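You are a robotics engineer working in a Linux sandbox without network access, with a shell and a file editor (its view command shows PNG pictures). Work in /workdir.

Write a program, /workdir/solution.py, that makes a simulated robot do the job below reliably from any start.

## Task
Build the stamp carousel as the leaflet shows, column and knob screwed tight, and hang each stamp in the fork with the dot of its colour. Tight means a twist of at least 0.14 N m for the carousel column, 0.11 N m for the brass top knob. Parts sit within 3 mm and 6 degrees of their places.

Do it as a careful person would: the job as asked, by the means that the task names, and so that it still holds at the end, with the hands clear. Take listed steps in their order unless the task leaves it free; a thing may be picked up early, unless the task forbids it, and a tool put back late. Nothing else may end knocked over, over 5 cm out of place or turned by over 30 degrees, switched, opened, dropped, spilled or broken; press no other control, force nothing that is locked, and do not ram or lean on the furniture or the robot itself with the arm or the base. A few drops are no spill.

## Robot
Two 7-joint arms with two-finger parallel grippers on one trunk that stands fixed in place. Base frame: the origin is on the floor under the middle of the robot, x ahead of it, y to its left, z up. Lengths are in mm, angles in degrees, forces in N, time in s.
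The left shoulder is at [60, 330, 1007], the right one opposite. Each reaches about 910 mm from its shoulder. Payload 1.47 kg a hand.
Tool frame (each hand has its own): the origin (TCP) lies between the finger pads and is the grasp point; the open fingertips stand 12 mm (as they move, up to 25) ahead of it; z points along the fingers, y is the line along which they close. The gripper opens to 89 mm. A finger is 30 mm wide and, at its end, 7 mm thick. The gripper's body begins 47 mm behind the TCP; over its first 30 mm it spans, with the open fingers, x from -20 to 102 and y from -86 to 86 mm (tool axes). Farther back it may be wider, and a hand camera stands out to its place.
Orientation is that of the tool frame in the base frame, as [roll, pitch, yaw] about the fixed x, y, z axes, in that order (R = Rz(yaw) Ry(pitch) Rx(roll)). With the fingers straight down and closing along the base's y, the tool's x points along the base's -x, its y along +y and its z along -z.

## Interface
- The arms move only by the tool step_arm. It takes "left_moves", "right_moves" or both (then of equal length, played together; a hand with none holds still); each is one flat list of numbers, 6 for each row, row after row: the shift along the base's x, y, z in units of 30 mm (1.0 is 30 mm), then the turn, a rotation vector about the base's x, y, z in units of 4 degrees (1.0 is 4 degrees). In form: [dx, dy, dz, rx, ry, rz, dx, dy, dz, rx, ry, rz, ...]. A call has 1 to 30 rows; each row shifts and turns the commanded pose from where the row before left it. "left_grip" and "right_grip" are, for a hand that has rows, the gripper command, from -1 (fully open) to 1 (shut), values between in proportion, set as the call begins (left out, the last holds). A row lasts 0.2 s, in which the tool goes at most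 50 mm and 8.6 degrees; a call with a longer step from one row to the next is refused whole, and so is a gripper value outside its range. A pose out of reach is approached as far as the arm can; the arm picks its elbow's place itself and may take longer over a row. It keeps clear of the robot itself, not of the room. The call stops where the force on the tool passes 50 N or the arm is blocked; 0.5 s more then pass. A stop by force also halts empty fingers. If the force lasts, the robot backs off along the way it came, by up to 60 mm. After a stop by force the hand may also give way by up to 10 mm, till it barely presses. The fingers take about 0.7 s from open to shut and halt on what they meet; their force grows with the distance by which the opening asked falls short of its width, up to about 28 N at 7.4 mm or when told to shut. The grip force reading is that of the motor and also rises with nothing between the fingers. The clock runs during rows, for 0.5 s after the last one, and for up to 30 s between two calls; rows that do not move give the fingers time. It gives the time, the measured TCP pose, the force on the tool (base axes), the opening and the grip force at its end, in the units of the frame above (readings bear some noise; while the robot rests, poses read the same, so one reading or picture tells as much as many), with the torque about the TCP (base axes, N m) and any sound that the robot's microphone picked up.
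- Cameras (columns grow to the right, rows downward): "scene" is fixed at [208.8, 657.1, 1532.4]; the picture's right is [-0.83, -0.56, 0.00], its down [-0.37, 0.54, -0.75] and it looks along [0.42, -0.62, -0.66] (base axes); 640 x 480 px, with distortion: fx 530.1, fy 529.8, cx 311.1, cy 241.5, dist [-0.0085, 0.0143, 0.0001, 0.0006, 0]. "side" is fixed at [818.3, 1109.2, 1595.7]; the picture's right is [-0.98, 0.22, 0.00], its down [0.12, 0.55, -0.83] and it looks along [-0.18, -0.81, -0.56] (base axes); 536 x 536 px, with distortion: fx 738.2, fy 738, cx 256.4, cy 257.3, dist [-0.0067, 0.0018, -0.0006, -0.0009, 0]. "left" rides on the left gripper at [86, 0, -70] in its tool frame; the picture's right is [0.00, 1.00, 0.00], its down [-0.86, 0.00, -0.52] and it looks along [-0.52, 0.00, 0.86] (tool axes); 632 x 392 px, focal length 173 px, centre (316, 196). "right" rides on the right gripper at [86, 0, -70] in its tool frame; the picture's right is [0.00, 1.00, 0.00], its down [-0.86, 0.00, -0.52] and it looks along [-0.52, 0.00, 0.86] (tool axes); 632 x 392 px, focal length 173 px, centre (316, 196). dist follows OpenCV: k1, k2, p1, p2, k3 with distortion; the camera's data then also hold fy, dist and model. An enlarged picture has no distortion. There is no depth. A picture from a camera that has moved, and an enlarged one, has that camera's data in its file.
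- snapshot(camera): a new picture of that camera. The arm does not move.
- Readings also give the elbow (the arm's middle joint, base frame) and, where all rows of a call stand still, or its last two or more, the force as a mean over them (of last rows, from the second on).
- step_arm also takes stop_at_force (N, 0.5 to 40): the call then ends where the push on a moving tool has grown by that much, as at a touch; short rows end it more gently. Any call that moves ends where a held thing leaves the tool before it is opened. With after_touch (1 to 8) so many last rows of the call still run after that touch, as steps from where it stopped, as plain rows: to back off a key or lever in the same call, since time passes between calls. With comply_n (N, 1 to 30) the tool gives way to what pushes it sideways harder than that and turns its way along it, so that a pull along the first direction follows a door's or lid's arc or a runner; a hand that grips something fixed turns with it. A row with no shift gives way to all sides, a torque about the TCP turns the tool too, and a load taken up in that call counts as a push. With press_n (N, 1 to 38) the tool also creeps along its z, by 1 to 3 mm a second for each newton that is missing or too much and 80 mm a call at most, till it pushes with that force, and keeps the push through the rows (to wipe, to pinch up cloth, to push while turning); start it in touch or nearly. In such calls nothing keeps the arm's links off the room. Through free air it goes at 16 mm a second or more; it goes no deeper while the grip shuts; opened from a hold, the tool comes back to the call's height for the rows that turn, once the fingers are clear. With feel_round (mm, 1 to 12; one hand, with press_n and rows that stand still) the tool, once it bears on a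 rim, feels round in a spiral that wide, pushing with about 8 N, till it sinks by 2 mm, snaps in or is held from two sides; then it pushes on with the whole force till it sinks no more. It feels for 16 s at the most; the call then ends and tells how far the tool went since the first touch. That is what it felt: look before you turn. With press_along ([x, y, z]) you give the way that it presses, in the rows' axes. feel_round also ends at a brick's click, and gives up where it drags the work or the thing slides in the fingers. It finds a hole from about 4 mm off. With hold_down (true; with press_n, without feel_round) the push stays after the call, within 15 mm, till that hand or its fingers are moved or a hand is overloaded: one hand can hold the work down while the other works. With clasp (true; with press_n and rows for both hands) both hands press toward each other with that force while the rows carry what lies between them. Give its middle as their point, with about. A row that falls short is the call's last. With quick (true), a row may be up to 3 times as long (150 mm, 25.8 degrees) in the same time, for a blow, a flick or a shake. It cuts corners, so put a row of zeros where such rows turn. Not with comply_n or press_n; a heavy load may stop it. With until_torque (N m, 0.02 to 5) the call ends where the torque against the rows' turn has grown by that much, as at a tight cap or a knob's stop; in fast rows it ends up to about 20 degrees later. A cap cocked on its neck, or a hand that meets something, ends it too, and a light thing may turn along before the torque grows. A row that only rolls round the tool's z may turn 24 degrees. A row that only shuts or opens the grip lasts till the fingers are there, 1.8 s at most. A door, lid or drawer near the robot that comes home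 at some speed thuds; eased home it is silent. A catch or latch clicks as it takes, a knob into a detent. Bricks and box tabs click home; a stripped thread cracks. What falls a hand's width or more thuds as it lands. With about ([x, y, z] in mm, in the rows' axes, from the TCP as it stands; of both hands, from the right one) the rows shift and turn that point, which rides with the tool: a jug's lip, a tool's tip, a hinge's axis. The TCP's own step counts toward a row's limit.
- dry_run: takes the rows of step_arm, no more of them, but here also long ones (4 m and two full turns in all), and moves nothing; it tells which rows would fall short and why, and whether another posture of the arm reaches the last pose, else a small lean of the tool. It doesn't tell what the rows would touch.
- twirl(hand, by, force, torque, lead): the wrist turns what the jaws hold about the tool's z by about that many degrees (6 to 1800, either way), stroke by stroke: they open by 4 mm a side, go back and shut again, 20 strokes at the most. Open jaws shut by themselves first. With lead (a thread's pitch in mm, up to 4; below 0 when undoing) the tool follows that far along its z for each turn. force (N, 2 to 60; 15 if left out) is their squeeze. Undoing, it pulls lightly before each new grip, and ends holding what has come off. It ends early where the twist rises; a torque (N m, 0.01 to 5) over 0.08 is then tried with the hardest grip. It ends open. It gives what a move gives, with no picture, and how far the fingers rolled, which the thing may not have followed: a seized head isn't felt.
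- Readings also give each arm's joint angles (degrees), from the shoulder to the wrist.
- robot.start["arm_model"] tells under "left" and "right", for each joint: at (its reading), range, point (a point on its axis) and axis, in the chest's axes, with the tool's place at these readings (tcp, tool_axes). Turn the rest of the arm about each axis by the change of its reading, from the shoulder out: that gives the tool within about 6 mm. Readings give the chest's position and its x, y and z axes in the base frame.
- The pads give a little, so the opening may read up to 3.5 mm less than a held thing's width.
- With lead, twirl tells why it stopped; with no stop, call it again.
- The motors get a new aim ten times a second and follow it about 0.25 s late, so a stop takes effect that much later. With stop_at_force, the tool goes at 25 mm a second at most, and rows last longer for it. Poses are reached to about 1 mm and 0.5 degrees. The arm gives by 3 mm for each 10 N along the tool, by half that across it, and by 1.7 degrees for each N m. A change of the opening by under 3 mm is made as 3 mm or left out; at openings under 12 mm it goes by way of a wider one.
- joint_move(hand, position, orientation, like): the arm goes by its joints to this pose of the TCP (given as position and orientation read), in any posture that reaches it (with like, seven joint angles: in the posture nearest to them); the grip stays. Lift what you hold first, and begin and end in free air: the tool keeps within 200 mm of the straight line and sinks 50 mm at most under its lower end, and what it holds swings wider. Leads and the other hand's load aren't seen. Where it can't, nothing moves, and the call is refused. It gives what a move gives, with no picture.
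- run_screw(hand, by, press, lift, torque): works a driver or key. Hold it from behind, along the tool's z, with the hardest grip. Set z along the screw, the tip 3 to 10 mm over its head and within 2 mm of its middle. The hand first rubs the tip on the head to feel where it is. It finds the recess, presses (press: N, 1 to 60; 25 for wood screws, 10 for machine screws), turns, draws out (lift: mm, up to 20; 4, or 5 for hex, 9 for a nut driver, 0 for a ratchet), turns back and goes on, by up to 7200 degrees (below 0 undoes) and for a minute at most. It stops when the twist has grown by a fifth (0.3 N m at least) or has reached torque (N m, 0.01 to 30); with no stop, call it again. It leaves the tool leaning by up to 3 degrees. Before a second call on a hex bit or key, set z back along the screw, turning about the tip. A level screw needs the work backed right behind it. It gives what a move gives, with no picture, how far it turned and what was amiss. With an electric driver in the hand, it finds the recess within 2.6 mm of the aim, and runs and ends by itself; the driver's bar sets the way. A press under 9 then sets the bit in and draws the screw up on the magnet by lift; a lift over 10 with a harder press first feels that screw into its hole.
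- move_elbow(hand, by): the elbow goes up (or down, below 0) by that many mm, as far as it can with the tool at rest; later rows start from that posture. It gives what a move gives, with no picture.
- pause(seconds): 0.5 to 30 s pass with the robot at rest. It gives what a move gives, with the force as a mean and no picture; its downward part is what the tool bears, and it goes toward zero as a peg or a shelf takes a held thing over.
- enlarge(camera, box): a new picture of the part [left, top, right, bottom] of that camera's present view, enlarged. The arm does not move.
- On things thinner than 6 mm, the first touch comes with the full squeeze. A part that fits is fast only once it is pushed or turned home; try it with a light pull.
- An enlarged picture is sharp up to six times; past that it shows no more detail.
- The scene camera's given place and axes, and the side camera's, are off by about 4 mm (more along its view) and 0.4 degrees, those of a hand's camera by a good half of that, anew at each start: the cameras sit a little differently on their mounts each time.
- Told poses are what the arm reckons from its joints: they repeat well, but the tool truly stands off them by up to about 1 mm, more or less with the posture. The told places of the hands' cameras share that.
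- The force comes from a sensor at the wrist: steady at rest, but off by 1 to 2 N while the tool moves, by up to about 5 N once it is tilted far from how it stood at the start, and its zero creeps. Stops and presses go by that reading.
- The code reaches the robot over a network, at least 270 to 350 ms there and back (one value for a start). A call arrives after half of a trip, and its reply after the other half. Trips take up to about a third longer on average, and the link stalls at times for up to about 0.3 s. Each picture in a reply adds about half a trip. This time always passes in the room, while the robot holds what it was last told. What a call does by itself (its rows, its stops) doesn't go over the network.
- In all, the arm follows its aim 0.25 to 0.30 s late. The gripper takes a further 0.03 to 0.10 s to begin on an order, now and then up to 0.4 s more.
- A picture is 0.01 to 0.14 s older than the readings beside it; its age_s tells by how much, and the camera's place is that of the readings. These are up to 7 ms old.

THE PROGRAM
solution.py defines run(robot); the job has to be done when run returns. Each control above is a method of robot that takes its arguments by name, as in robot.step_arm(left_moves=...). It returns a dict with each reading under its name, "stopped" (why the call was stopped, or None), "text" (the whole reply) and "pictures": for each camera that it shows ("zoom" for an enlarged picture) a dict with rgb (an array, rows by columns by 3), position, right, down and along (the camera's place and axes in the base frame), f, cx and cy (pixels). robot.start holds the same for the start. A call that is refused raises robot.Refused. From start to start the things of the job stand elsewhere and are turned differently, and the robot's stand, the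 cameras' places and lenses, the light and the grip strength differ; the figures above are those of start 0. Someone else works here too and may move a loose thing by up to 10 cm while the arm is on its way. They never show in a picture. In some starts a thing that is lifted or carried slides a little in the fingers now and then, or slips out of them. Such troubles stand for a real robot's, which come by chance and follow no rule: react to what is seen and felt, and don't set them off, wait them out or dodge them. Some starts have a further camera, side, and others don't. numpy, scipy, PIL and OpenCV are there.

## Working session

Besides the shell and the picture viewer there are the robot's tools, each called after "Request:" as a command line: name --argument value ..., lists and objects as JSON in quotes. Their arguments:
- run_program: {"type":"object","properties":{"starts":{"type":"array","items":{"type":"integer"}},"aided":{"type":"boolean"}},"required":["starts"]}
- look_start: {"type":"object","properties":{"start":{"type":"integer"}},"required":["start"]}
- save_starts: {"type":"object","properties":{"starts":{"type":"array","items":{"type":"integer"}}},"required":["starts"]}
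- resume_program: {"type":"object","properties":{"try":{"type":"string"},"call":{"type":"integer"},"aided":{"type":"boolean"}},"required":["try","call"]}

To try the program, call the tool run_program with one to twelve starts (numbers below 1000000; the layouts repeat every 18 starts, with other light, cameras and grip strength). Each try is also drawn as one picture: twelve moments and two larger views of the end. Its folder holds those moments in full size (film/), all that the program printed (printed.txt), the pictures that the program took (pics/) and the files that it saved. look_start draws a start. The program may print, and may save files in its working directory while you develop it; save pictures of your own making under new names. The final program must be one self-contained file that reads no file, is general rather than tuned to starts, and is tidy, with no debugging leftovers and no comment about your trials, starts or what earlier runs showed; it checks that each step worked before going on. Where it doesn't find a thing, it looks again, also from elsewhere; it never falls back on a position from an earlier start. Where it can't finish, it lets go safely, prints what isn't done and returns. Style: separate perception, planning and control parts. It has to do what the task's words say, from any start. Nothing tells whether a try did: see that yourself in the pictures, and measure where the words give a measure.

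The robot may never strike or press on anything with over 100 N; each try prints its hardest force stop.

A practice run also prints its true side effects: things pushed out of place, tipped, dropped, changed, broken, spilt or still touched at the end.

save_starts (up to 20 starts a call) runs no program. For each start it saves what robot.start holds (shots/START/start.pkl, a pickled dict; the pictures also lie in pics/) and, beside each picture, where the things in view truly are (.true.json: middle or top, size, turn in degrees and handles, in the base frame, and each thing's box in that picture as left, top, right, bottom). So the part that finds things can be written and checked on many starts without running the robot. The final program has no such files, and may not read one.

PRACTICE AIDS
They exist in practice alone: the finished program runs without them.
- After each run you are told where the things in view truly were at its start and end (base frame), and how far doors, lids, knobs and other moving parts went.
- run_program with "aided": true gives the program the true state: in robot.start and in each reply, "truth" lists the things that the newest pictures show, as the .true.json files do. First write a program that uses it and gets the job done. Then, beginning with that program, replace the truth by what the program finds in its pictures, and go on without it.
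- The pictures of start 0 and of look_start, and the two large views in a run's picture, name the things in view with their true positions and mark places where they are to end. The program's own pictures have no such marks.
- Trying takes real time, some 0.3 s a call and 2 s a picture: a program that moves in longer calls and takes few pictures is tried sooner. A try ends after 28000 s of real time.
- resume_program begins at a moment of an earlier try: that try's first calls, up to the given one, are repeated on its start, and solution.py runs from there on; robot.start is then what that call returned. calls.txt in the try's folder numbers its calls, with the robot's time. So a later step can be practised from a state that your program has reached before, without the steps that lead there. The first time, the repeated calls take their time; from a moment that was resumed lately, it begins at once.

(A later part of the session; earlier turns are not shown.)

```bash
cd /workdir && cat src/p3* src/p4*
```

```text
# ======================================================================================
# Planning: reach, clearance, routes, viewpoints, grasps and resting spots
# ======================================================================================

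WRIST_BACK, WRIST_ASIDE, UPPER_ARM, FOREARM, REACH = 246.4, 76.0, 297.6, 351.2, 640.0
AMPLE = 30.0                    # clearances are counted up to this
LEANS = (0, 10, 20, 30, 40)
SPINS = np.arange(0, 360, 15)
ENTRY_RING, ENTRY_LIFT = 100.0, 10.0    # where a stamp begins its way into the fork


class Posture:
    """The arm's shape at a stack of hand poses, with the elbow up."""

    def __init__(self, hand, poses):
        tool = tool_frame(poses)
        along = tool[:, :3, 2]
        flange = tool[:, :3, 3] - WRIST_BACK * along - SHOULDERS[hand]
        forearm = unit(flange * (1, 1, 0)) - 0.05 * UP
        for _ in range(3):
            outward = unit(forearm - dot(forearm, along) * along)
            wrist = flange - WRIST_ASIDE * outward
            span = np.linalg.norm(wrist, axis=1, keepdims=True)
            bend = np.arccos(np.clip((FOREARM ** 2 + span ** 2 - UPPER_ARM ** 2) / (2 * FOREARM * span), -1, 1))
            pitch = np.arcsin(wrist[:, 2:] / span) - bend - np.radians(12.75)
            level = unit(wrist * (1, 1, 0))
            forearm = level * np.cos(pitch) + UP * np.sin(pitch)
        self.span, self.level, self.forearm, self.wrist = span[:, 0], level, forearm, wrist + SHOULDERS[hand]
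        self.wrist_bend = np.degrees(np.arccos(np.clip(dot(forearm, along)[:, 0], -1, 1)))
        self.wrist_roll = np.degrees(np.arccos(np.clip(dot(outward, tool[:, :3, 0])[:, 0], -1, 1)))
        bent_to = unit(along - dot(along, forearm) * forearm)
        overhand = dot(bent_to, level * np.sin(pitch) - UP * np.cos(pitch))[:, 0] > 0.2
        self.regular = (self.wrist_bend > 14) & overhand & (self.span > 280)
        self.reachable = self.regular & (self.span < REACH) & (self.wrist_roll < 150)

    @property
    def strain(self):
        return (2 * ramp(self.span, REACH - 25, REACH) + 2 * ramp(self.wrist_roll, 100, 150)
                + self.wrist_roll / 180 + 2 * ramp(self.wrist_bend, 30, 14))


def bearing(hand, place):
    return np.degrees(np.arctan2(place[1] - SHOULDERS[hand][1], place[0] - SHOULDERS[hand][0]))


def unwound(hand, q):
    """The same pose with its azimuth within half a turn of the arm's own direction."""
    toward = bearing(hand, q)
    return np.r_[q[:3], toward + wrap(q[3] - toward), q[4]]


def within_reach(hand, poses):
    """The poses drawn toward the shoulder by as much as they lie out of reach."""
    poses = np.array(poses, float)
    for _ in range(3):
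        posture = Posture(hand, poses)
        poses[:, :3] -= posture.level * 1.05 * np.maximum(posture.span - REACH, 0)[:, None]
    return poses


def clearance(scene, hand, poses, opening, load=None, without=()):
    """For each pose: the least gap between hand, forearm or load and all that stands about."""
    skin = hand_skin(int(round(opening)))
    if load:
        skin = np.concatenate([skin, carry(load[1], load[0].skin)])
    posture = Posture(hand, poses)
    forearm = posture.wrist[:, None] - posture.forearm[:, None] * np.arange(0, 240, 30)[:, None]
    points = np.concatenate([carry(tool_frame(poses), skin), forearm], 1)
    girth = np.tile(np.r_[np.zeros(len(skin)), np.full(forearm.shape[1], 58.0)], len(poses))
    owner = np.repeat(np.arange(len(poses)), points.shape[1])
    points = points.reshape(-1, 3)
    bottom = points[:, 2] - girth
    gaps = np.minimum(bottom.reshape(len(poses), -1).min(1) - scene.floor(), AMPLE)
    for part in scene.placed(without):
        corners = carry(part.pose, np.concatenate([solid.corners for solid in part.bulk]))
        low, high = corners.min(0) - AMPLE, corners.max(0) + AMPLE
        near = np.flatnonzero(bottom < high[2])
        for axis in (1, 0):
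            along = points[near, axis]
            near = near[(along + girth[near] > low[axis]) & (along - girth[near] < high[axis])]
        if len(near):
            local = carry(inverse(part.pose), points[near])
            np.minimum.at(gaps, owner[near], np.min([s.distance(local) for s in part.bulk], 0) - girth[near])
    wall = (scene.wall() - points[:, 0] - girth).reshape(len(poses), -1).min(1)
    return np.minimum(gaps, wall)


def measure(poses, stride, swing):
    """The length walked along these poses, in steps of so many mm or degrees."""
    steps = np.diff(poses, axis=0)
    lengths = np.maximum(np.linalg.norm(steps[:, :3], axis=1) / stride, np.hypot(steps[:, 3], steps[:, 4]) / swing)
    return np.r_[0, np.cumsum(lengths + 1e-9)]


def resample(poses, walked, stops):
    return np.stack([np.interp(stops, walked, column) for column in np.transpose(poses)], -1)


def plan_route(scene, hand, start, goal, opening, load=None):
    """Poses from start to goal: up, across and down, where possible over all the loose things."""
    goal = unwound(hand, goal)
    skin = hand_skin(int(round(opening)))
    if load:
        skin = np.concatenate([skin, carry(load[1], load[0].skin)])
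    hang = start[2] - carry(tool_frame(start), skin)[:, 2].min()
    is_far = np.linalg.norm(goal[:2] - start[:2]) > 40
    wanted = min(20.0, clearance(scene, hand, np.array([start, goal]), opening, load).min() - 1)
    routes = []
    for rise, inward in itertools.product((0, 25, 50, 80, 120, 170, 230), (0, 90, 180)):
        height = max(start[2], goal[2]) + rise
        above = [np.r_[q[:2], height, q[3:]] for q in (start, goal)]
        middle = shifted((above[0] + above[1]) / 2, (-inward, 0, 0))
        corners = np.array([start, above[0], middle, above[1], goal])
        too_low = max(0.0, scene.tallest_loose() + 15 + hang - height) * is_far
        routes.append((measure(corners, 1, np.inf)[-1] + 4 * too_low, corners))
    if not is_far:
        routes.append((0.0, np.array([start, goal])))
    best = (-np.inf, None)
    for _, corners in sorted(routes, key=lambda route: route[0]):
        walked = measure(corners, 9, 4)
        poses = resample(corners, walked, np.linspace(0, walked[-1], int(walked[-1]) + 3))
        poses[1:-1] = within_reach(hand, poses[1:-1])
        if Posture(hand, poses[1:-1]).regular.all():
            gap = clearance(scene, hand, poses[1:-1], opening, load).min()
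            if gap >= wanted:
                return poses
            best = max(best, (gap, poses), key=lambda option: option[0])
    if best[0] < min(4.0, wanted):
        raise Trouble("there is no free way for the %s hand" % hand)
    return best[1]


def plan_viewpoint(scene, hand, view, part, wish, distance, tilts=None, sight=None):
    """A hand pose from which the camera sees the part well, turned much as the wished pose is.

    The sight, if given, is the wished direction of the part in the picture (down, right)."""
    targets = carry(part.pose, np.concatenate([solid.corners[::7] for solid in part.marks]))
    middle = (targets.min(0) + targets.max(0)) / 2
    options = np.array(list(itertools.product(
        (0, -25, 25, -50, 50, -90, 90, -130, 130), tilts or (wish[4],), (1, 1.2, 1.45, 1.8),
        (-42, -34, -26, -14, 0), (0, -20, 20, -40, 40))), float)
    turn, tilt, far, down, right = options.T
    poses = np.c_[np.zeros((len(options), 3)), wish[3] + turn, tilt]
    eyes = tool_frame(poses) @ CAMERA_MOUNT
    rays = unit(np.c_[np.tan(np.radians(right)), np.tan(np.radians(down)), np.ones(len(options))])
    rays = np.einsum("nij,nj->ni", eyes[:, :3, :3], rays)
    poses[:, :3] = middle - distance * far[:, None] * rays - eyes[:, :3, 3]
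    posture = Posture(hand, poses)
    cost = np.abs(turn) / 25 + np.abs(tilt - wish[4]) / 10 + 6 * (far - 1) + posture.strain / 2
    if sight is None:
        cost += 12 * (1 + rays[:, 2]) + np.abs(right) / 20
    else:
        cost += np.hypot(down - sight[0], right - sight[1]) / 10
    order = [k for k in np.argsort(cost) if posture.reachable[k]]
    best = (np.inf, None)
    for first in range(0, len(order), 30):
        batch = order[first:first + 30]
        for k, gap in zip(batch, clearance(scene, hand, poses[batch], view.opening, view.load)):
            if cost[k] >= best[0]:
                return best[1]
            if gap > 15:
                trial = View(view.camera, tool_frame(poses[k]), view.opening, view.load)
                hidden = 1 - trial.shows(trial.cover(scene, part), targets).mean()
                best = min(best, (cost[k] + 20 * hidden, poses[k]), key=lambda option: option[0])
    if best[1] is None:
        raise Trouble("the %s hand can't get a view of the %s" % (hand, part.name))
    return best[1]


def plan_label_view(scene, hand, view, stamp):
    """A hand pose from which the camera faces one of the stamp's long sides."""
    middle, poses, costs = stamp.place + 10 * UP, [], []
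    for side, swing, slope, distance, turn, tilt in itertools.product(
            (-90, 90), (0, -35, 35), (45, 55), (220, 290), range(-120, 121, 30), (0, 20, 35)):
        ray = heading(yaw_of(stamp.pose) + side + swing) * np.cos(np.radians(slope)) + UP * np.sin(np.radians(slope))
        q = np.array([0, 0, 0, bearing(hand, middle) + turn, tilt])
        eye = tool_frame(q) @ CAMERA_MOUNT
        sight = -ray @ eye[:3, :3]
        if sight[2] > 0.65 and -0.7 < sight[1] / sight[2] < 0.05:
            poses.append(shifted(q, middle + distance * ray - eye[:3, 3]))
            costs.append(abs(swing) / 35 + slope / 10 + distance / 70 + abs(turn) / 60 - 4 * sight[2])
    poses = np.array(poses)[np.argsort(costs)]
    poses = poses[Posture(hand, poses).reachable]
    for q in poses[clearance(scene, hand, poses, view.opening) > 20] if len(poses) else ():
        trial = View(view.camera, tool_frame(q), view.opening)
        if trial.shows(trial.cover(scene, stamp), carry(stamp.pose, stamp.solids[0].corners)).all():
            return q
    raise Trouble("the %s's label can't be seen" % stamp.name)


def opening_for(part):
    return part.width + 22.0


def hover_for(part):
    """How far over its grasp the hand waits and looks."""
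    return part.height - part.lowest_tip + 28.0


def grasp_frame(part, lean, spin):
    """The part's frame in the tool's, held as deep as the fingertips' lower corner allows."""
    sine, cosine = np.sin(np.radians(lean)), np.cos(np.radians(lean))
    aside = -10 * sine
    depth = FINGERTIP - (part.grip_height - part.lowest_tip - (12 + aside) * sine) / cosine
    tool = tool_frame((0, 0, part.grip_height, spin, lean)) @ frame((-aside, 0, -min(depth, FINGERTIP - 3)))
    return inverse(tool)


def holding_pose(part, pose, grasp):
    """The hand pose that brings the held part to this pose; exact at the point where it joins."""
    joint = np.array([0, 0, STAMP_HANG - 10 if part.name.endswith("stamp") else 0.0])
    q = tool_pose(pose @ inverse(grasp))
    return shifted(q, carry(pose, joint) - carry(tool_frame(q) @ grasp, joint))


def stage_costs(scene, hand, part, poses, stages, spare=0.0):
    """The cost of working at each pose, infinite where it can't be done.

    The stages are the shifts from the pose that the hand must reach too."""
    cost = (poses[:, 4] / 10) ** 2
    for shift in stages:
        posture = Posture(hand, poses + np.r_[shift, 0, 0])
        cost = cost + np.where(posture.reachable & (posture.span < REACH - spare), posture.strain / len(stages), np.inf)
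    for shift in stages:
        alive = np.flatnonzero(np.isfinite(cost))
        if len(alive):
            gaps = clearance(scene, hand, poses[alive] + np.r_[shift, 0, 0], opening_for(part), without=[part])
            cost[alive] += np.where(gaps > 1.0 + spare / 8, ramp(gaps, 20, 0) * 4 / len(stages), np.inf)
    return cost


def grasp_costs(scene, hand, part, pose, stages, leans=LEANS, spare=0.0):
    """stage_costs for each lean (rows) and spin (columns) of the hand on the part at this pose."""
    cost = np.full((len(LEANS), len(SPINS)), np.inf)
    for row, lean in enumerate(LEANS):
        if lean in leans:
            poses = np.array([tool_pose(pose @ inverse(grasp_frame(part, lean, spin))) for spin in SPINS])
            cost[row] = stage_costs(scene, hand, part, poses, stages, spare)
    return cost


def table_costs(scene, hand, part, pose, spare=0.0):
    return grasp_costs(scene, hand, part, pose, [0 * UP, hover_for(part) * UP], spare=spare)


def entry_shift(scene, seat):
    """From a stamp's seat to where it begins its way in."""
    return unit((seat[:3, 3] - scene.wheel.place) * (1, 1, 0)) * (ENTRY_RING - FORK_RING) + ENTRY_LIFT * UP


def seat_costs(scene, hand, part, seat=None, spare=0.0):
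    seat = scene.seat(part) if seat is None else seat
    if part in scene.stamps:
        stages = [0 * UP, entry_shift(scene, seat), entry_shift(scene, seat) + 55 * UP, 35 * UP]
        return grasp_costs(scene, hand, part, seat, stages, LEANS[:4], spare)
    stages = [0 * UP, (40 if part is scene.wheel else 22) * UP]
    return grasp_costs(scene, hand, part, seat, stages, LEANS[:3] if part is scene.wheel else (0,), spare)


def free_spots(scene, part):
    """Places for the part amid the others, where the table surely is; the nearest come first."""
    others = scene.placed(without=[part, scene.leaflet])
    low, high = scene.table_span
    spots = np.array(list(itertools.product(np.arange(low[0], high[0], 22), np.arange(low[1], high[1], 22), [TABLE])))
    room = np.min([np.linalg.norm(spots[:, :2] - other.place[:2], axis=1) - other.radius for other in others], 0)
    room = np.minimum(room, np.linalg.norm(spots[:, :2] - scene.foot.place[:2], axis=1) - 105)
    room = np.minimum(room, -carry(inverse(frame(scene.leaflet.place, yaw_of(scene.leaflet.pose))), spots)[:, 0])
    order = np.argsort(np.linalg.norm(spots - scene.foot.place, axis=1))
    return spots[order][room[order] > part.radius + 25]


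class Transfer:
    """One carry: which hand takes the part how, and the pose at which it lets go."""

    def __init__(self, hand, lean, spin, target, is_final):
        self.hand, self.lean, self.spin, self.target, self.is_final = hand, lean, spin, target, is_final


def turn_table(first, second):
    """Costs of two works with one grasp, by (lean, spin at the first, turn of the part between)."""
    return np.stack([first + np.roll(second, -k, 1) for k in range(len(SPINS))], -1)


def cheapest(costs, hands):
    """(cost, hand, lean, spin, turn) of the least entry among the hands' turn tables."""
    index = np.unravel_index(np.argmin(costs), costs.shape)
    return costs[index], hands[index[0]], LEANS[index[1]], SPINS[index[2]], SPINS[index[3]]


def plan_transfer(scene, part, turn_costs, bias, aside=False):
    """The next carry of a part: to its seat if one grasp does for both ends, else to a spot between.

    turn_costs rates each turn of the part on its seat, bias each (hand, lean, spin). With aside,
    the part only has to get away from the foot."""
    hands = list(SHOULDERS)
    takes = [table_costs(scene, hand, part, part.pose) + bias[k] for k, hand in enumerate(hands)]
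    best = (np.inf, None)
    if not aside:
        seat = scene.seat(part)
        puts = [seat_costs(scene, hand, part) for hand in hands]
        cost, hand, lean, spin, turn = cheapest(np.array(list(map(turn_table, takes, puts))) + turn_costs, hands)
        best = (cost, Transfer(hand, lean, spin, seat @ frame(yaw=turn), True))
    usable = 0
    for spot in free_spots(scene, part):
        if best[0] < 18 + usable / 3 or usable == 30:
            break
        rests = [table_costs(scene, hand, part, frame(spot), spare=8.0) for hand in hands]
        costs = np.array(list(map(turn_table, takes, rests)))
        if not aside:
            onward = np.array(list(map(turn_table, puts, rests))).min((0, 1, 2))
            costs = costs + np.min([np.roll(onward, k) + turn_costs[k] for k in range(len(SPINS))], 0)
        cost, hand, lean, spin, turn = cheapest(costs, hands)
        usable += np.isfinite(cost)
        if cost + 14 < best[0]:
            best = (cost + 14, Transfer(hand, lean, spin, frame(spot, turn), False))
    if not np.isfinite(best[0]):
        raise Trouble("no grasp can bring the %s to its place" % part.name)
    return best[1]


def plan_rest(scene, hand, part, grasp):
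    """A pose on the table at which the hand can put down what it holds."""
    best = (np.inf, None)
    for count, spot in enumerate(free_spots(scene, part)):
        poses = np.array([holding_pose(part, frame(spot, yaw), grasp) for yaw in SPINS])
        costs = stage_costs(scene, hand, part, poses, [0 * UP, hover_for(part) * UP], 8.0) + count / 10
        best = min(best, (costs.min(), frame(spot, SPINS[costs.argmin()])), key=lambda option: option[0])
    if not np.isfinite(best[0]):
        raise Trouble("there is no room to put down the " + part.name)
    return best[1]


def wheel_turn_costs(scene):
    """For each turn of the wheel on the column: how awkward the stamps' carries would then be."""
    bare = Scene()
    bare.leaflet.pose, bare.wheel.pose, bare.is_surveyed = scene.leaflet.pose, scene.seat(scene.wheel), True
    bare.forks, total = {COLOURS[0]: 0.0}, np.zeros(len(SPINS))
    takes = {stamp: [table_costs(bare, hand, stamp, stamp.pose) for hand in SHOULDERS]
             for stamp in scene.stamps if stamp.pose is not None}
    for k, direction in enumerate(SPINS):
        bare.forks[COLOURS[0]] = direction
        puts = np.array([seat_costs(bare, hand, bare.stamps[0]) for hand in SHOULDERS])
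        for stamp in takes:
            turn = (k - int(scene.forks[stamp.paint] // 15)) % len(SPINS)
            total[turn] += min((puts + takes[stamp]).min(), puts.min() + 16, 40)
    return (total - total.min()) / 3


def plan_screwing(scene, part, hand_now):
    """The hand and the upright pose on the part's axis from which to screw it."""
    options = []
    for hand in SHOULDERS:
        q = tool_pose(part.pose @ inverse(grasp_frame(part, 0, 0)))
        q[3:] = bearing(hand, q), 0.0
        poses = np.array([q + (0, 0, 0, turn, 0) for turn in range(-135, 136, 45)])
        cost = stage_costs(scene, hand, part, poses, [0 * UP]).max()
        options.append((cost + 5 * (hand != hand_now), hand, q))
    cost, hand, q = min(options, key=lambda option: option[0])
    if not np.isfinite(cost):
        raise Trouble("no hand can stand upright over the " + part.name)
    return hand, q


class PegSearch:
    """Where a peg may stand from its measured place, given the spots at which the part has caught.

    The gaps tell for each rim, from the top down, how near the part must be to pass it."""

    def __init__(self, gaps):
        self.gaps, self.spots = gaps, grid(3.5, 0.125)
        distance = np.linalg.norm(self.spots, axis=1)
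        self.belief = np.exp(-(distance / 0.6) ** 2 / 2) + 0.06 * np.exp(-(distance / 1.4) ** 2 / 2)

    def best_offset(self):
        side = int(np.sqrt(len(self.spots)))
        chance = cv2.GaussianBlur(self.belief.reshape(side, side), (0, 0), 0.7 * self.gaps[-1] / 0.125)
        return self.spots[chance.argmax()]

    def note_catch(self, offset, rim):
        distance = np.linalg.norm((self.spots - offset)[:, :2], axis=1)
        passes = [0.02 + 0.93 * ramp(distance, 1.25 * gap + 0.1, 0.75 * gap - 0.1) for gap in self.gaps]
        self.belief *= np.prod(passes[:rim] + [1 - passes[rim]], 0)
        self.belief /= self.belief.max()

# ======================================================================================
# Control: one arm's moves, grips and pictures
# ======================================================================================

STILL = [0.0] * 6
SIDE_STIFFNESS = 6.7            # N for each mm that the arm gives across the tool


class Dropped(Trouble):
    """The held part has left the fingers."""


class Arm:
    def __init__(self, robot, hand, readings):
        self.robot, self.hand, self.readings = robot, hand, readings
        self.camera = Camera()
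        self.load = None        # (part, its frame in the tool's) while something is held
        self.aim = self.tool    # the commanded pose, from which the rows count
        self.easy_joints = [*self.reading("joint angles")[:6], 0.0]
        model = robot.start["arm_model"][hand]
        self.roll_sense = np.sign(np.dot(model["axis"][6], model["tool_axes"][2]))

    def call(self, control, **arguments):
        try:
            reply = getattr(self.robot, control)(**arguments)
        except self.robot.Refused as refusal:
            raise Trouble("%s was refused: %s" % (control, refusal))
        self.readings.update(reply)
        return reply

    def reading(self, name):
        return np.array(self.readings[self.hand + "_" + name], float)

    @property
    def opening(self):
        return float(self.reading("width"))

    @property
    def tool(self):
        roll, pitch, yaw = self.reading("orientation")
        return frame(self.reading("position"), yaw, pitch, roll)

    @property
    def q(self):
        """The hand's commanded pose, with the azimuth on the turn that the wrist's last joint is on."""
        q = tool_pose(self.aim)
        guess = bearing(self.hand, q) - self.roll_sense * self.reading("joint angles")[6]
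        q[3] = guess + wrap(q[3] - guess)
        return q

    @property
    def view(self):
        return View(self.camera, self.tool, self.opening, self.load)

    def twist(self):
        """The torque on the tool about its own z."""
        return float(self.reading("wrist_torque") @ self.tool[:3, 2])

    def play(self, poses, rests=2, **options):
        """Go through the poses, one a row. Returns why the move was stopped, or None."""
        tools = np.concatenate([self.aim[None], tool_frame(poses)])
        turns = Rotation.from_matrix(tools[1:, :3, :3] @ tools[:-1, :3, :3].transpose(0, 2, 1))
        rows = np.c_[np.diff(tools[:, :3, 3], axis=0) / 30, turns.as_rotvec(degrees=True) / 4].tolist()
        rows += [STILL] * rests
        for first in range(0, len(rows), 30):
            moves = {self.hand + "_moves": [value for row in rows[first:first + 30] for value in row]}
            stopped = self.call("step_arm", **moves, **options)["stopped"]
            if stopped:
                break
        # Single readings scatter more than the arm strays, so they correct the aim only in part.
        error = inverse(tools[-1]) @ self.tool
        error = np.r_[error[:3, 3], Rotation.from_matrix(error[:3, :3]).as_rotvec(degrees=True)]
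        is_astray = stopped or np.linalg.norm(error[:3]) > 3 or np.linalg.norm(error[3:]) > 2
        self.aim = self.tool if is_astray else tools[-1] @ nudge(error * (0.3 if rests == 2 else 0))
        self.check_load()
        return stopped

    def check_load(self):
        if self.load and self.opening < self.load[0].width - 5:
            part, self.load = self.load[0], None
            part.pose, part.is_lost = frame(self.reading("position") * (1, 1, 0) + TABLE * UP), True
            raise Dropped("the %s slipped out of the fingers" % part.name)

    def follow(self, route, stride=36.0):
        """Go along a route in free air, starting and ending softly."""
        walked = measure(route, stride, 7.0)
        count = int(np.ceil(walked[-1] + 1.5))
        pace = np.minimum(np.minimum(np.arange(1, count + 1), np.arange(count, 0, -1)) / 2.3, 1)
        stopped = self.play(resample(route, walked, walked[-1] * np.cumsum(pace) / pace.sum()))
        if stopped or np.linalg.norm(self.q[:3] - route[-1][:3]) > 6 or abs(wrap(self.q[3] - route[-1][3])) > 4:
            raise Trouble("the %s hand did not get there (%s)" % (self.hand, stopped))

    def line(self, goal, stride):
        start = self.q
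        goal = np.r_[goal[:3], start[3] + wrap(goal[3] - start[3]), goal[4]]
        return np.linspace(start, goal, int(measure(np.array([start, goal]), stride, 5.0)[-1]) + 2)

    def move(self, goal, stride=20.0):
        self.follow(self.line(goal, stride), stride)

    def rise(self, height, stride=20.0):
        self.move(within_reach(self.hand, [raised(self.q, height)])[0], stride)

    def feel(self, goal, force=3.0, stride=1.0):
        """Move in a straight line until something is touched. Returns whether it was."""
        line = self.line(goal, stride)
        if not self.play(line[1:], rests=1, stop_at_force=force):
            return False
        way = unit(line[-1, :3] - line[0, :3])
        self.aim = tool_frame(shifted(np.r_[line[0, :3], line[-1, 3:]], way * (way @ (self.q[:3] - line[0, :3]))))
        return True

    def sink(self, height, free_force):
        """Lower the hand to this height, or as far as it goes, giving way to what pushes it sideways."""
        for _ in range(5):
            if not self.feel(np.r_[self.q[:2], height - 2.5, self.q[3:]], 3.0, 1.2) or self.q[2] < height + 1.5:
                return
            push = (self.reading("force") - free_force) * (1, 1, 0)
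            self.play([shifted(self.q, push / SIDE_STIFFNESS)])

    def set_fingers(self, opening):
        command = float(np.clip(1 - 2 * opening / 89, -1, 1))
        self.call("step_arm", **{self.hand + "_moves": STILL, self.hand + "_grip": command})

    def open(self, opening):
        self.load = None
        if abs(self.opening - opening) > 3:
            self.set_fingers(opening)

    def twirl(self, **arguments):
        reply = self.call("twirl", hand=self.hand, **arguments)
        self.aim = self.tool
        return reply

    def untangle(self):
        """Bring the arm's joints back toward the middle of their ranges; the hand must be in free air."""
        if np.abs(self.reading("joint angles")[[0, 2, 4]]).max() > 100:
            self.call("joint_move", hand=self.hand, position=self.reading("position").tolist(),
                      orientation=self.reading("orientation").tolist(), like=self.easy_joints)
            self.aim = self.tool

    def picture(self, points=None, box=None):
        """A picture enlarged on these points or on a box of the camera's view, else the whole view."""
        if points is not None:
            pixels = self.view.project(points)
            low, high = np.clip(pixels.min(0) - 6, 0, PICTURE), np.clip(pixels.max(0) + 6, 0, PICTURE)
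            half = np.array(PICTURE) / 2 * max(((high - low) / PICTURE).max(), 1 / 6)
            middle = np.clip((low + high) / 2, half, PICTURE - half)
            box = np.r_[middle - half, middle + half].round()
        if box is None:
            data = self.call("snapshot", camera=self.hand)["pictures"][self.hand]
        else:
            data = self.call("enlarge", camera=self.hand, box=[int(edge) for edge in box])["pictures"]["zoom"]
        self.check_load()
        return Picture(self.camera, data, self.opening, self.load)
```

```bash
cd /workdir && cat src/p5*
```

```text
# ======================================================================================
# The job
# ======================================================================================

SURVEY = {"right": [(470, -60, 1120, 0, 35), (450, -330, 1120, 0, 35)],
          "left": [(450, 330, 1120, 0, 35), (470, 60, 1120, 0, 35)]}
SECOND_SURVEY = {"right": [(560, -230, 1120, 0, 35), (370, -130, 1120, 0, 35), (400, -470, 1120, 0, 35)],
                 "left": [(400, 470, 1120, 0, 35), (370, 130, 1120, 0, 35), (560, 230, 1120, 0, 35)]}
SURVEY_BOX = (96, 0, 536, 273)
PARKED = {"left": (400, 500, 1130, 25, 0), "right": (400, -500, 1130, -25, 0)}
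# For calibrating: the hand's turn and tilt, the distance, and where in the picture the foot shall lie.
FOOT_VIEWS = ((0, 30, 270, (-14, 20)), (0, 30, 370, (-26, -20)), (-110, 0, 270, None), (-60, 0, 235, None),
              (0, 0, 270, (0, 0)), (60, 0, 235, (0, 0)), (110, 0, 270, None))
# What a part can catch on, from the top down: the height over its seat, and how near it must be to pass.
RIMS = {"column": ((14.0, 0.6),), "wheel": ((33.0, 2.3), (22.0, 0.4)), "knob": ((11.0, 0.6),)}
# The thread's lead, how high over its seat the part stands when put on, and the twist that counts as tight.
THREADS = {"column": (1.25, 5.5, 0.14), "knob": (1.0, 6.0, 0.11)}


def extent(part, pose, margin=0.0):
    """Points that span a part at this pose, for framing a picture."""
    corners = carry(pose, np.concatenate([solid.corners for solid in part.marks]))
    return np.concatenate([corners + margin * heading(angle) for angle in (0, 90, 180, 270)])


class Job:
    def __init__(self, robot):
        readings = dict(robot.start)
        self.arms = {hand: Arm(robot, hand, readings) for hand in SHOULDERS}
        self.arm = None
        self.scene = Scene()
        self.uncalibrated = list(SHOULDERS)
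        self.chance = np.random.default_rng(0)
        self.failures = 0       # in the step at hand; plans are varied the more, the more there were

    # ---- getting about ----

    def travel(self, goal):
        arm = self.arm
        route = plan_route(self.scene, arm.hand, arm.q, np.asarray(goal, float), arm.opening, arm.load)
        arm.follow(route, 28.0 if arm.load else 36.0)

    def park(self):
        if self.arm:
            self.travel(PARKED[self.arm.hand])
            self.arm.untangle()
            self.arm = None

    def use(self, hand):
        """One arm works at a time; the other waits at its side."""
        if self.arm is not self.arms[hand]:
            self.park()
            self.arm = self.arms[hand]
        return self.arm

    def nearest_arm(self, part):
        spans = {hand: np.linalg.norm(part.place - SHOULDERS[hand]) - 80 * (self.arms[hand] is self.arm)
                 for hand in SHOULDERS}
        return self.use(min(spans, key=spans.get))

    def this_arm_first(self, hands):
        return sorted(hands, key=lambda hand: self.arms[hand] is not self.arm)

    # ---- finding and measuring ----

    def survey(self, poses):
        pictures = []
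        for hand in self.this_arm_first(poses):
            arm = self.use(hand)
            for q in poses[hand]:
                self.travel(q)
                pictures.append(arm.picture(box=SURVEY_BOX))
            if hand in self.uncalibrated:
                learn_table_tint(pictures[-len(poses[hand]):])
        return pictures

    def get_ready(self):
        """Find the leaflet and the foot, and on the foot how each hand's camera sits on its mount."""
        scene = self.scene
        for hand in self.this_arm_first(SHOULDERS):
            self.use(hand).rise(1130 - self.arm.q[2])
        pictures = self.survey(SECOND_SURVEY if self.failures % 2 else SURVEY)
        scene.leaflet.pose = scene.foot.pose = None
        scene.leaflet.pose = find_leaflet(scene, pictures)
        scene.foot.pose = find_foot_roughly(scene, pictures)
        if scene.leaflet.pose is None or scene.foot.pose is None:
            raise Trouble("the leaflet or the foot was not found")
        for hand in self.this_arm_first(self.uncalibrated):
            self.calibrate(hand)

    def calibrate(self, hand):
        arm, scene, pictures = self.use(hand), self.scene, []
        for turn, tilt, distance, sight in FOOT_VIEWS:
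            wish = (0, 0, 0, bearing(hand, scene.foot.place) + turn, tilt)
            self.travel(plan_viewpoint(scene, hand, arm.view, scene.foot, wish, distance, sight=sight))
            pictures.append(arm.picture(extent(scene.foot, scene.foot.pose, 14)))
        if not calibrate_camera(scene, pictures):
            raise Trouble("the %s camera's views of the foot don't agree" % hand)
        self.uncalibrated.remove(hand)

    def take_stock(self):
        """Find all the parts, before any hand goes low."""
        scene, pictures = self.scene, []
        for poses in (SURVEY, SECOND_SURVEY):
            missing = [part for part in scene.parts if part.pose is None]
            pictures += self.survey(poses) if missing else []
            for part in missing:
                self.spot(part, pictures, WORK_AREA)
        if scene.column.pose is None:
            self.find(scene.column)
        places = [part.place for part in scene.placed(without=[scene.leaflet])]
        scene.table_span, scene.is_surveyed = (np.min(places, 0), np.max(places, 0)), True

    def spot(self, part, pictures, area, least=None):
        """Look for a part standing in an area of the table, and note what is seen of it."""
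        score, pose = find_upright(self.scene, part, pictures, area)
        if score < (least or part.least_clarity):
            return False
        self.note(part, pose, pictures)
        return True

    def note(self, part, pose, pictures):
        """Take over a new pose, keeping track of the label's side and the forks' colours."""
        scene, before = self.scene, part.pose
        if part in scene.stamps:
            if before is not None and abs(wrap(yaw_of(pose) - yaw_of(before))) > 90:
                pose = pose @ frame(yaw=180)
            if (before is None or part.is_lost or abs(wrap(yaw_of(pose) - yaw_of(before))) > 20
                    or np.linalg.norm(pose[:3, 3] - part.place) > 12):
                part.label = 0.0
            part.label += label_evidence(scene, part, pictures, pose)
            if part.label < 0:
                pose, part.label = pose @ frame(yaw=180), -part.label
        if part is scene.wheel:
            pose = read_dots(scene, pictures, pose)
        if before is not None and (part.mounted or part is scene.foot):
            for other in scene.placed():
                if other in scene.stamps and other.mounted:
                    other.pose = pose @ inverse(before) @ other.pose
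                elif other is not part and (other.mounted or other is scene.foot):
                    other.pose = frame(pose[:3, 3] - before[:3, 3]) @ other.pose
        part.pose, part.is_lost = pose, False

    def look_at(self, part, distance, margin, wish=None):
        """A picture of a part from a good viewpoint."""
        arm = self.arm
        tilts = None if arm.load else (0, 15, 30)
        wish = arm.q if wish is None else wish
        self.travel(plan_viewpoint(self.scene, arm.hand, arm.view, part, wish, distance, tilts))
        return arm.picture(extent(part, part.pose, margin))

    def look_round(self, part, radius):
        """Look for a part from two sides, within a radius of where it is believed to be."""
        arm = self.nearest_arm(part)
        arm.open(89)
        toward = bearing(arm.hand, part.place)
        pictures = [self.look_at(part, 200 + radius, radius, (0, 0, 0, toward + turn, 15)) for turn in (-40, 40)]
        return self.spot(part, pictures, around(part.place, radius))

    def find(self, part):
        """Look for a part round where it was, then all over the table."""
        part.is_lost, pictures = True, []
        if part.pose is not None and self.look_round(part, 130):
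            return
        for poses in (SURVEY, SECOND_SURVEY):
            pictures += self.survey(poses)
            if self.spot(part, pictures, WORK_AREA, 0.35) and self.look_round(part, 30):
                return
            part.is_lost = True
        raise Trouble("the %s was not found" % part.name)

    def read_label(self, stamp):
        """Look at a stamp's long side until it is clear which one bears the label."""
        for _ in range(2):
            if stamp.label <= 0.5:
                arm = self.nearest_arm(stamp)
                self.travel(plan_label_view(self.scene, arm.hand, arm.view, stamp))
                if not self.spot(stamp, [arm.picture(extent(stamp, stamp.pose, 25))], around(stamp.place, 15)):
                    self.find(stamp)

    def moved_things(self):
        """The loose parts in plain view that are not where they were."""
        picture, scene, moved = self.arm.picture(), self.scene, []
        for part in scene.placed(without=[scene.leaflet]):
            if not part.mounted and not part.is_lost:
                look = Look(scene, part, [picture])
                points = carry(part.pose, part.skin)
                in_view = picture.shows(look.covers[0], points).mean() > 0.8 and picture.scale(part.place) > 0.6
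                if in_view and look.match(part.pose, grid(4.5, 1.5), 2.0).max() < 0.2:
                    moved.append(part)
        return moved

    def measure_load(self):
        """See how the part sits in the fingers now."""
        arm = self.arm
        part, grasp = arm.load
        score, grasp = find_in_fingers(self.scene, arm.picture(extent(part, arm.tool @ grasp, 12)))
        if score < 0.3:
            raise Trouble("the %s is not seen to sit in the fingers as it should" % part.name)
        arm.load = (part, grasp)

    def measure_carousel(self, base, wish, turns):
        """Measure the topmost piece of the carousel from close by; the rest goes along with it."""
        scene = self.scene
        distance = {scene.foot: 190, scene.column: 210, scene.wheel: 150}[base]
        pictures = [self.look_at(base, distance, 12, wish + (0, 0, 0, turn, 0)) for turn in turns]
        yaws = range(-28, 29, 4) if base is scene.wheel else (0,)
        score, pose = find_near(scene, base, pictures, base.pose, 7, yaws)
        if score < base.least_clarity:
            scene.foot.is_lost = True
            raise Trouble("the %s is not where it was" % base.name)
        self.note(base, pose, pictures)

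    # ---- taking and putting ----

    def grip(self, part, grasp):
        """From over the part, go down and shut the fingers on it."""
        arm = self.arm
        goal = holding_pose(part, part.pose, grasp)
        arm.move(raised(goal, hover_for(part) - 20))
        if arm.feel(goal, 4.0, 4.0):
            mishap = "the fingers met something on the way to the " + part.name
        else:
            arm.play([goal])
            grasp = inverse(arm.tool) @ part.pose
            arm.set_fingers(0)
            mishap = abs(arm.opening - part.width) > 3.5 and "the grip on the %s failed" % part.name
        if mishap:
            arm.open(opening_for(part))
            arm.move(raised(goal, hover_for(part)))
            part.is_lost = not part.mounted
            raise Trouble(mishap)
        arm.load = (part, frame((0, -carry(grasp, (0, 0, part.grip_height))[1], 0)) @ grasp)
        part.pose, part.mounted = None, False

    def pick(self, part, plan):
        """Take the part. Returns False, with the hand empty, if things stand otherwise than planned."""
        arm = self.use(plan.hand)
        grasp, planned = grasp_frame(part, plan.lean, plan.spin), part.pose
        arm.open(opening_for(part))
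        self.travel(raised(holding_pose(part, planned, grasp), hover_for(part)))
        moved = [other for other in self.moved_things() if other is not part]
        if not self.spot(part, [arm.picture(extent(part, planned, 14))], around(part.place, 12)):
            moved.append(part)
        for other in moved:
            self.find(other)
        if moved or np.linalg.norm(part.place - planned[:3, 3]) > 6 or abs(wrap(yaw_of(part.pose) - yaw_of(planned))) > 9:
            return False
        self.grip(part, grasp)
        arm.rise(25, 12.0)
        return True

    def release(self, part):
        """Open the fingers, note where the part stays, and rise clear of it."""
        arm = self.arm
        part.pose = arm.tool @ arm.load[1]
        arm.open(opening_for(part))
        arm.rise(hover_for(part) - 10)

    def set_down(self, target):
        arm = self.arm
        part = arm.load[0]
        self.travel(raised(holding_pose(part, target, arm.load[1]), 25))
        self.measure_load()
        goal = holding_pose(part, target, arm.load[1])
        arm.move(raised(goal, 15))
        if arm.feel(raised(goal, 4), 3.0, 3.0) or not arm.feel(raised(goal, -5), 2.5):
            raise Trouble("the table was not felt where it should be")
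        self.release(part)
        part.pose = frame(part.place * (1, 1, 0) + TABLE * UP, yaw_of(part.pose))

    def fetch(self, part, turn_costs, aside=False):
        """Get the part into a hand that can mount it, by way of the table if need be. Returns its target."""
        for _ in range(7):
            for lost in (self.scene.foot, part):
                if lost.pose is None or lost.is_lost:
                    self.find(lost)
            if part in self.scene.stamps:
                self.read_label(part)
            bias = self.chance.uniform(0, 3 * self.failures, (2, len(LEANS), len(SPINS)))
            bias += np.array([self.arms[hand] is not self.arm for hand in SHOULDERS])[:, None, None]
            plan = plan_transfer(self.scene, part, turn_costs, bias, aside)
            if self.pick(part, plan):
                if plan.is_final:
                    return plan.target
                self.set_down(plan.target)
                if aside:
                    return None
        raise Trouble("the %s could not be taken" % part.name)

    # ---- the leaflet's steps ----

    def poke(self, aim, start, depth):
        """From a height over the aim, lower the held part to a lesser one. Returns where the hand got."""
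        arm = self.arm
        above = np.r_[arm.q[:2], aim[2] + start, arm.q[3:]]
        arm.play(np.concatenate([arm.line(above, 4.0)[1:], [raised(aim, start)]]))
        arm.feel(raised(aim, depth), 3.0, 1.0 if start - depth < 10 else 1.4)
        return arm.tool[:3, 3]

    def thread_on(self, part, base, rest):
        """Put the part on its peg, where it comes to rest so high over its seat. Where it catches on a
        rim, it is lifted and tried at the likeliest other spot."""
        scene, rims = self.scene, RIMS[part.name]
        yaw = yaw_of(self.fetch(part, wheel_turn_costs(scene) if part is scene.wheel else np.zeros(len(SPINS))))
        arm, top, last = self.arm, rims[0][0], rims[-1][0]
        self.measure_carousel(base, holding_pose(part, scene.seat(part) @ frame(yaw=yaw), arm.load[1]), (60, -30))
        seat = scene.seat(part) @ frame(yaw=yaw)
        self.travel(raised(holding_pose(part, seat, arm.load[1]), top + 16))
        self.measure_load()
        goal, free_force = holding_pose(part, seat, arm.load[1]), arm.reading("force")
        arm.move(raised(goal, top + 6))
        # A touch well off the middle tells how high the peg's top really is.
        goal[2] = self.poke(shifted(goal, (rims[0][1] + 2.5) * heading(goal[3] + 90)), top + 6, top - 5)[2] - top
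        if abs(goal[2] - holding_pose(part, seat, arm.load[1])[2]) > 3.5:
            raise Trouble("the %s's peg was not felt where it should be" % part.name)
        search = PegSearch([gap for _, gap in rims])
        for _ in range(30):
            offset = self.poke(shifted(goal, search.best_offset()), top + 2, last - 3.5) - goal[:3]
            if offset[2] < last - 1.5:
                arm.sink(goal[2] + rest, free_force)
                if arm.q[2] - goal[2] < rest + 2:
                    return
            search.note_catch(offset, int(np.argmin([abs(offset[2] - height) for height, _ in rims])))
        raise Trouble("the %s would not go on" % part.name)

    def mount(self, part, base, rest):
        """Put a part on the carousel and let go; the peg's place as it was felt is taken over."""
        scene = self.scene
        self.thread_on(part, base, rest)
        held = self.arm.tool @ self.arm.load[1]
        self.note(scene.foot, frame(held[:3, 3] * (1, 1, 0) + TABLE * UP), [])
        part.pose, part.mounted = scene.seat(part) @ frame(rest * UP, yaw_of(held)), True
        self.arm.open(opening_for(part))

    def fasten(self, part, base):
        """Put on the column or the knob, and screw it tight."""
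        scene = self.scene
        lead, rest, tight = THREADS[part.name]
        if not part.mounted:
            self.mount(part, base, rest)
        hand, q = plan_screwing(scene, part, self.arm and self.arm.hand)
        arm = self.use(hand)
        arm.open(opening_for(part))
        if np.linalg.norm(arm.q[:3] - q[:3]) > 12:
            self.travel(raised(q, hover_for(part)))
        arm.move(np.r_[q[:3], arm.q[3], 0])
        for _ in range(int(rest / lead / 2) + 3):
            reply = arm.twirl(by=720, force=25, torque=tight + 0.06, lead=lead)
            if reply["stopped"]:
                break
        part.pose = scene.seat(part)
        twist = self.tighten(part, tight + 0.06)
        arm.open(opening_for(part))
        arm.rise(hover_for(part) - 10)
        if twist < tight + 0.015:
            raise Trouble("the %s took a twist of only %.2f N m" % (part.name, twist))

    def tighten(self, part, aim):
        """Turn on with the hardest grip until the wrist feels the twist aimed at. Returns the most felt."""
        arm = self.arm
        arm.open(part.width + 10)
        q = plan_screwing(self.scene, part, arm.hand)[1] + (0, 0, 0, 20, 0)
        arm.follow(np.array([arm.q, q]))
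        slack, most = arm.twist(), 0.0
        arm.set_fingers(0)
        if abs(arm.opening - part.width) > 3.5:
            part.mounted, part.is_lost = False, True
            return 0.0
        for _ in range(16):
            arm.play([arm.q - (0, 0, 0, 2.5, 0)])
            most = max(most, abs(arm.twist() - slack))
            if most >= aim:
                break
        return most

    def clear_foot(self):
        """Move away what the wheel would overhang or crowd."""
        scene = self.scene
        for part in [scene.knob, *scene.stamps]:
            if part.pose is not None and np.linalg.norm(part.place - scene.foot.place) < 132:
                self.fetch(part, None, aside=True)

    def put_wheel(self):
        self.clear_foot()
        self.mount(self.scene.wheel, self.scene.column, 0.0)
        self.arm.rise(hover_for(self.scene.wheel) - 10)

    def slide_in(self, stamp):
        """Carry the stamp to the mouth of its fork, and along the fork to its end."""
        scene = self.scene
        self.fetch(stamp, np.where(SPINS == 0, 0, np.inf))
        arm = self.arm
        self.measure_carousel(scene.wheel, holding_pose(stamp, scene.seat(stamp), arm.load[1]), (0,))
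        seat = scene.seat(stamp)
        self.travel(shifted(holding_pose(stamp, seat, arm.load[1]), entry_shift(scene, seat)))
        self.measure_load()
        goal = holding_pose(stamp, seat, arm.load[1])
        entry = shifted(goal, entry_shift(scene, seat))
        arm.move(entry)
        if arm.feel(raised(goal, ENTRY_LIFT), 2.5, 2.5):
            arm.move(entry, 8.0)
            raise Trouble("the %s met something on its way into the fork" % stamp.name)

    def lift_off(self, stamp):
        """Take a stamp that hangs askew, and bring it over the end of its fork again."""
        scene, hands = self.scene, list(SHOULDERS)
        costs = np.array([seat_costs(scene, hand, stamp) for hand in hands])[..., None]
        _, hand, lean, spin, _ = cheapest(costs + self.chance.uniform(0, 1, costs.shape), hands)
        arm, grasp = self.use(hand), grasp_frame(stamp, lean, spin)
        arm.open(opening_for(stamp))
        self.travel(raised(holding_pose(stamp, stamp.pose, grasp), hover_for(stamp)))
        self.grip(stamp, grasp)
        arm.rise(ENTRY_LIFT / 2, 5.0)
        arm.feel(raised(holding_pose(stamp, scene.seat(stamp), arm.load[1]), ENTRY_LIFT / 2), 2.5)

    def hang(self, stamp):
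        """Hang a stamp in its fork, or put it right there."""
        if (stamp.mounted or stamp.is_lost) and stamp not in self.review():
            return
        if stamp.mounted:
            self.lift_off(stamp)
        else:
            self.slide_in(stamp)
        self.arm.feel(raised(holding_pose(stamp, self.scene.seat(stamp), self.arm.load[1]), -2.5), 2.0)
        self.release(stamp)
        stamp.mounted = True
        if stamp in self.review():
            raise Trouble("the %s does not hang right" % stamp.name)

    def review(self):
        """Look at the carousel from above. Returns the stamps that don't hang where they belong."""
        scene = self.scene
        arm = self.nearest_arm(scene.wheel)
        pictures = [self.look_at(scene.wheel, 190, 45, arm.q + (0, 0, 0, turn, 0)) for turn in (0, 50)]
        score, pose = find_near(scene, scene.wheel, pictures, scene.wheel.pose, 7, range(-28, 29, 4))
        if score < scene.wheel.least_clarity:
            raise Trouble("the wheel is not seen where it should be")
        self.note(scene.wheel, pose, pictures)
        wrong = []
        for stamp in scene.stamps:
            seat = scene.seat(stamp)
            if stamp.mounted or stamp.is_lost:
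                below = stamp.pose if stamp.is_lost else frame(seat[:3, 3] * (1, 1, 0) + TABLE * UP)
                stamp.mounted = True
                score, pose = find_near(scene, stamp, pictures, seat, 16)
                stamp.mounted, stamp.is_lost = score > 0.4, score <= 0.4
                stamp.pose = pose if stamp.mounted else below
            if not stamp.mounted or np.linalg.norm(stamp.place - seat[:3, 3]) > 2.2:
                wrong.append(stamp)
        return wrong

    # ---- the whole ----

    def attempt(self, step, *arguments, tries=5):
        for self.failures in range(tries):
            try:
                self.free_hand()
                return step(*arguments)
            except Trouble as trouble:
                print("trouble:", trouble)
        raise Trouble("%s failed %d times" % (step.__name__.replace("_", " "), tries))

    def free_hand(self):
        """Put back on the table whatever is still held."""
        arm = self.arm
        if arm and arm.load:
            arm.rise(20, 10.0)
            self.set_down(plan_rest(self.scene, arm.hand, *arm.load))

    def build(self):
        scene = self.scene
        self.attempt(self.get_ready)
        self.attempt(self.take_stock)
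        self.attempt(self.fasten, scene.column, scene.foot)
        self.attempt(self.put_wheel)
        self.attempt(self.fasten, scene.knob, scene.wheel)
        for stamp in scene.stamps:
            self.attempt(self.hang, stamp)
        self.attempt(self.park)


def run(robot):
    job = Job(robot)
    try:
        job.build()
    except Trouble as trouble:
        print("not done:", trouble)
```

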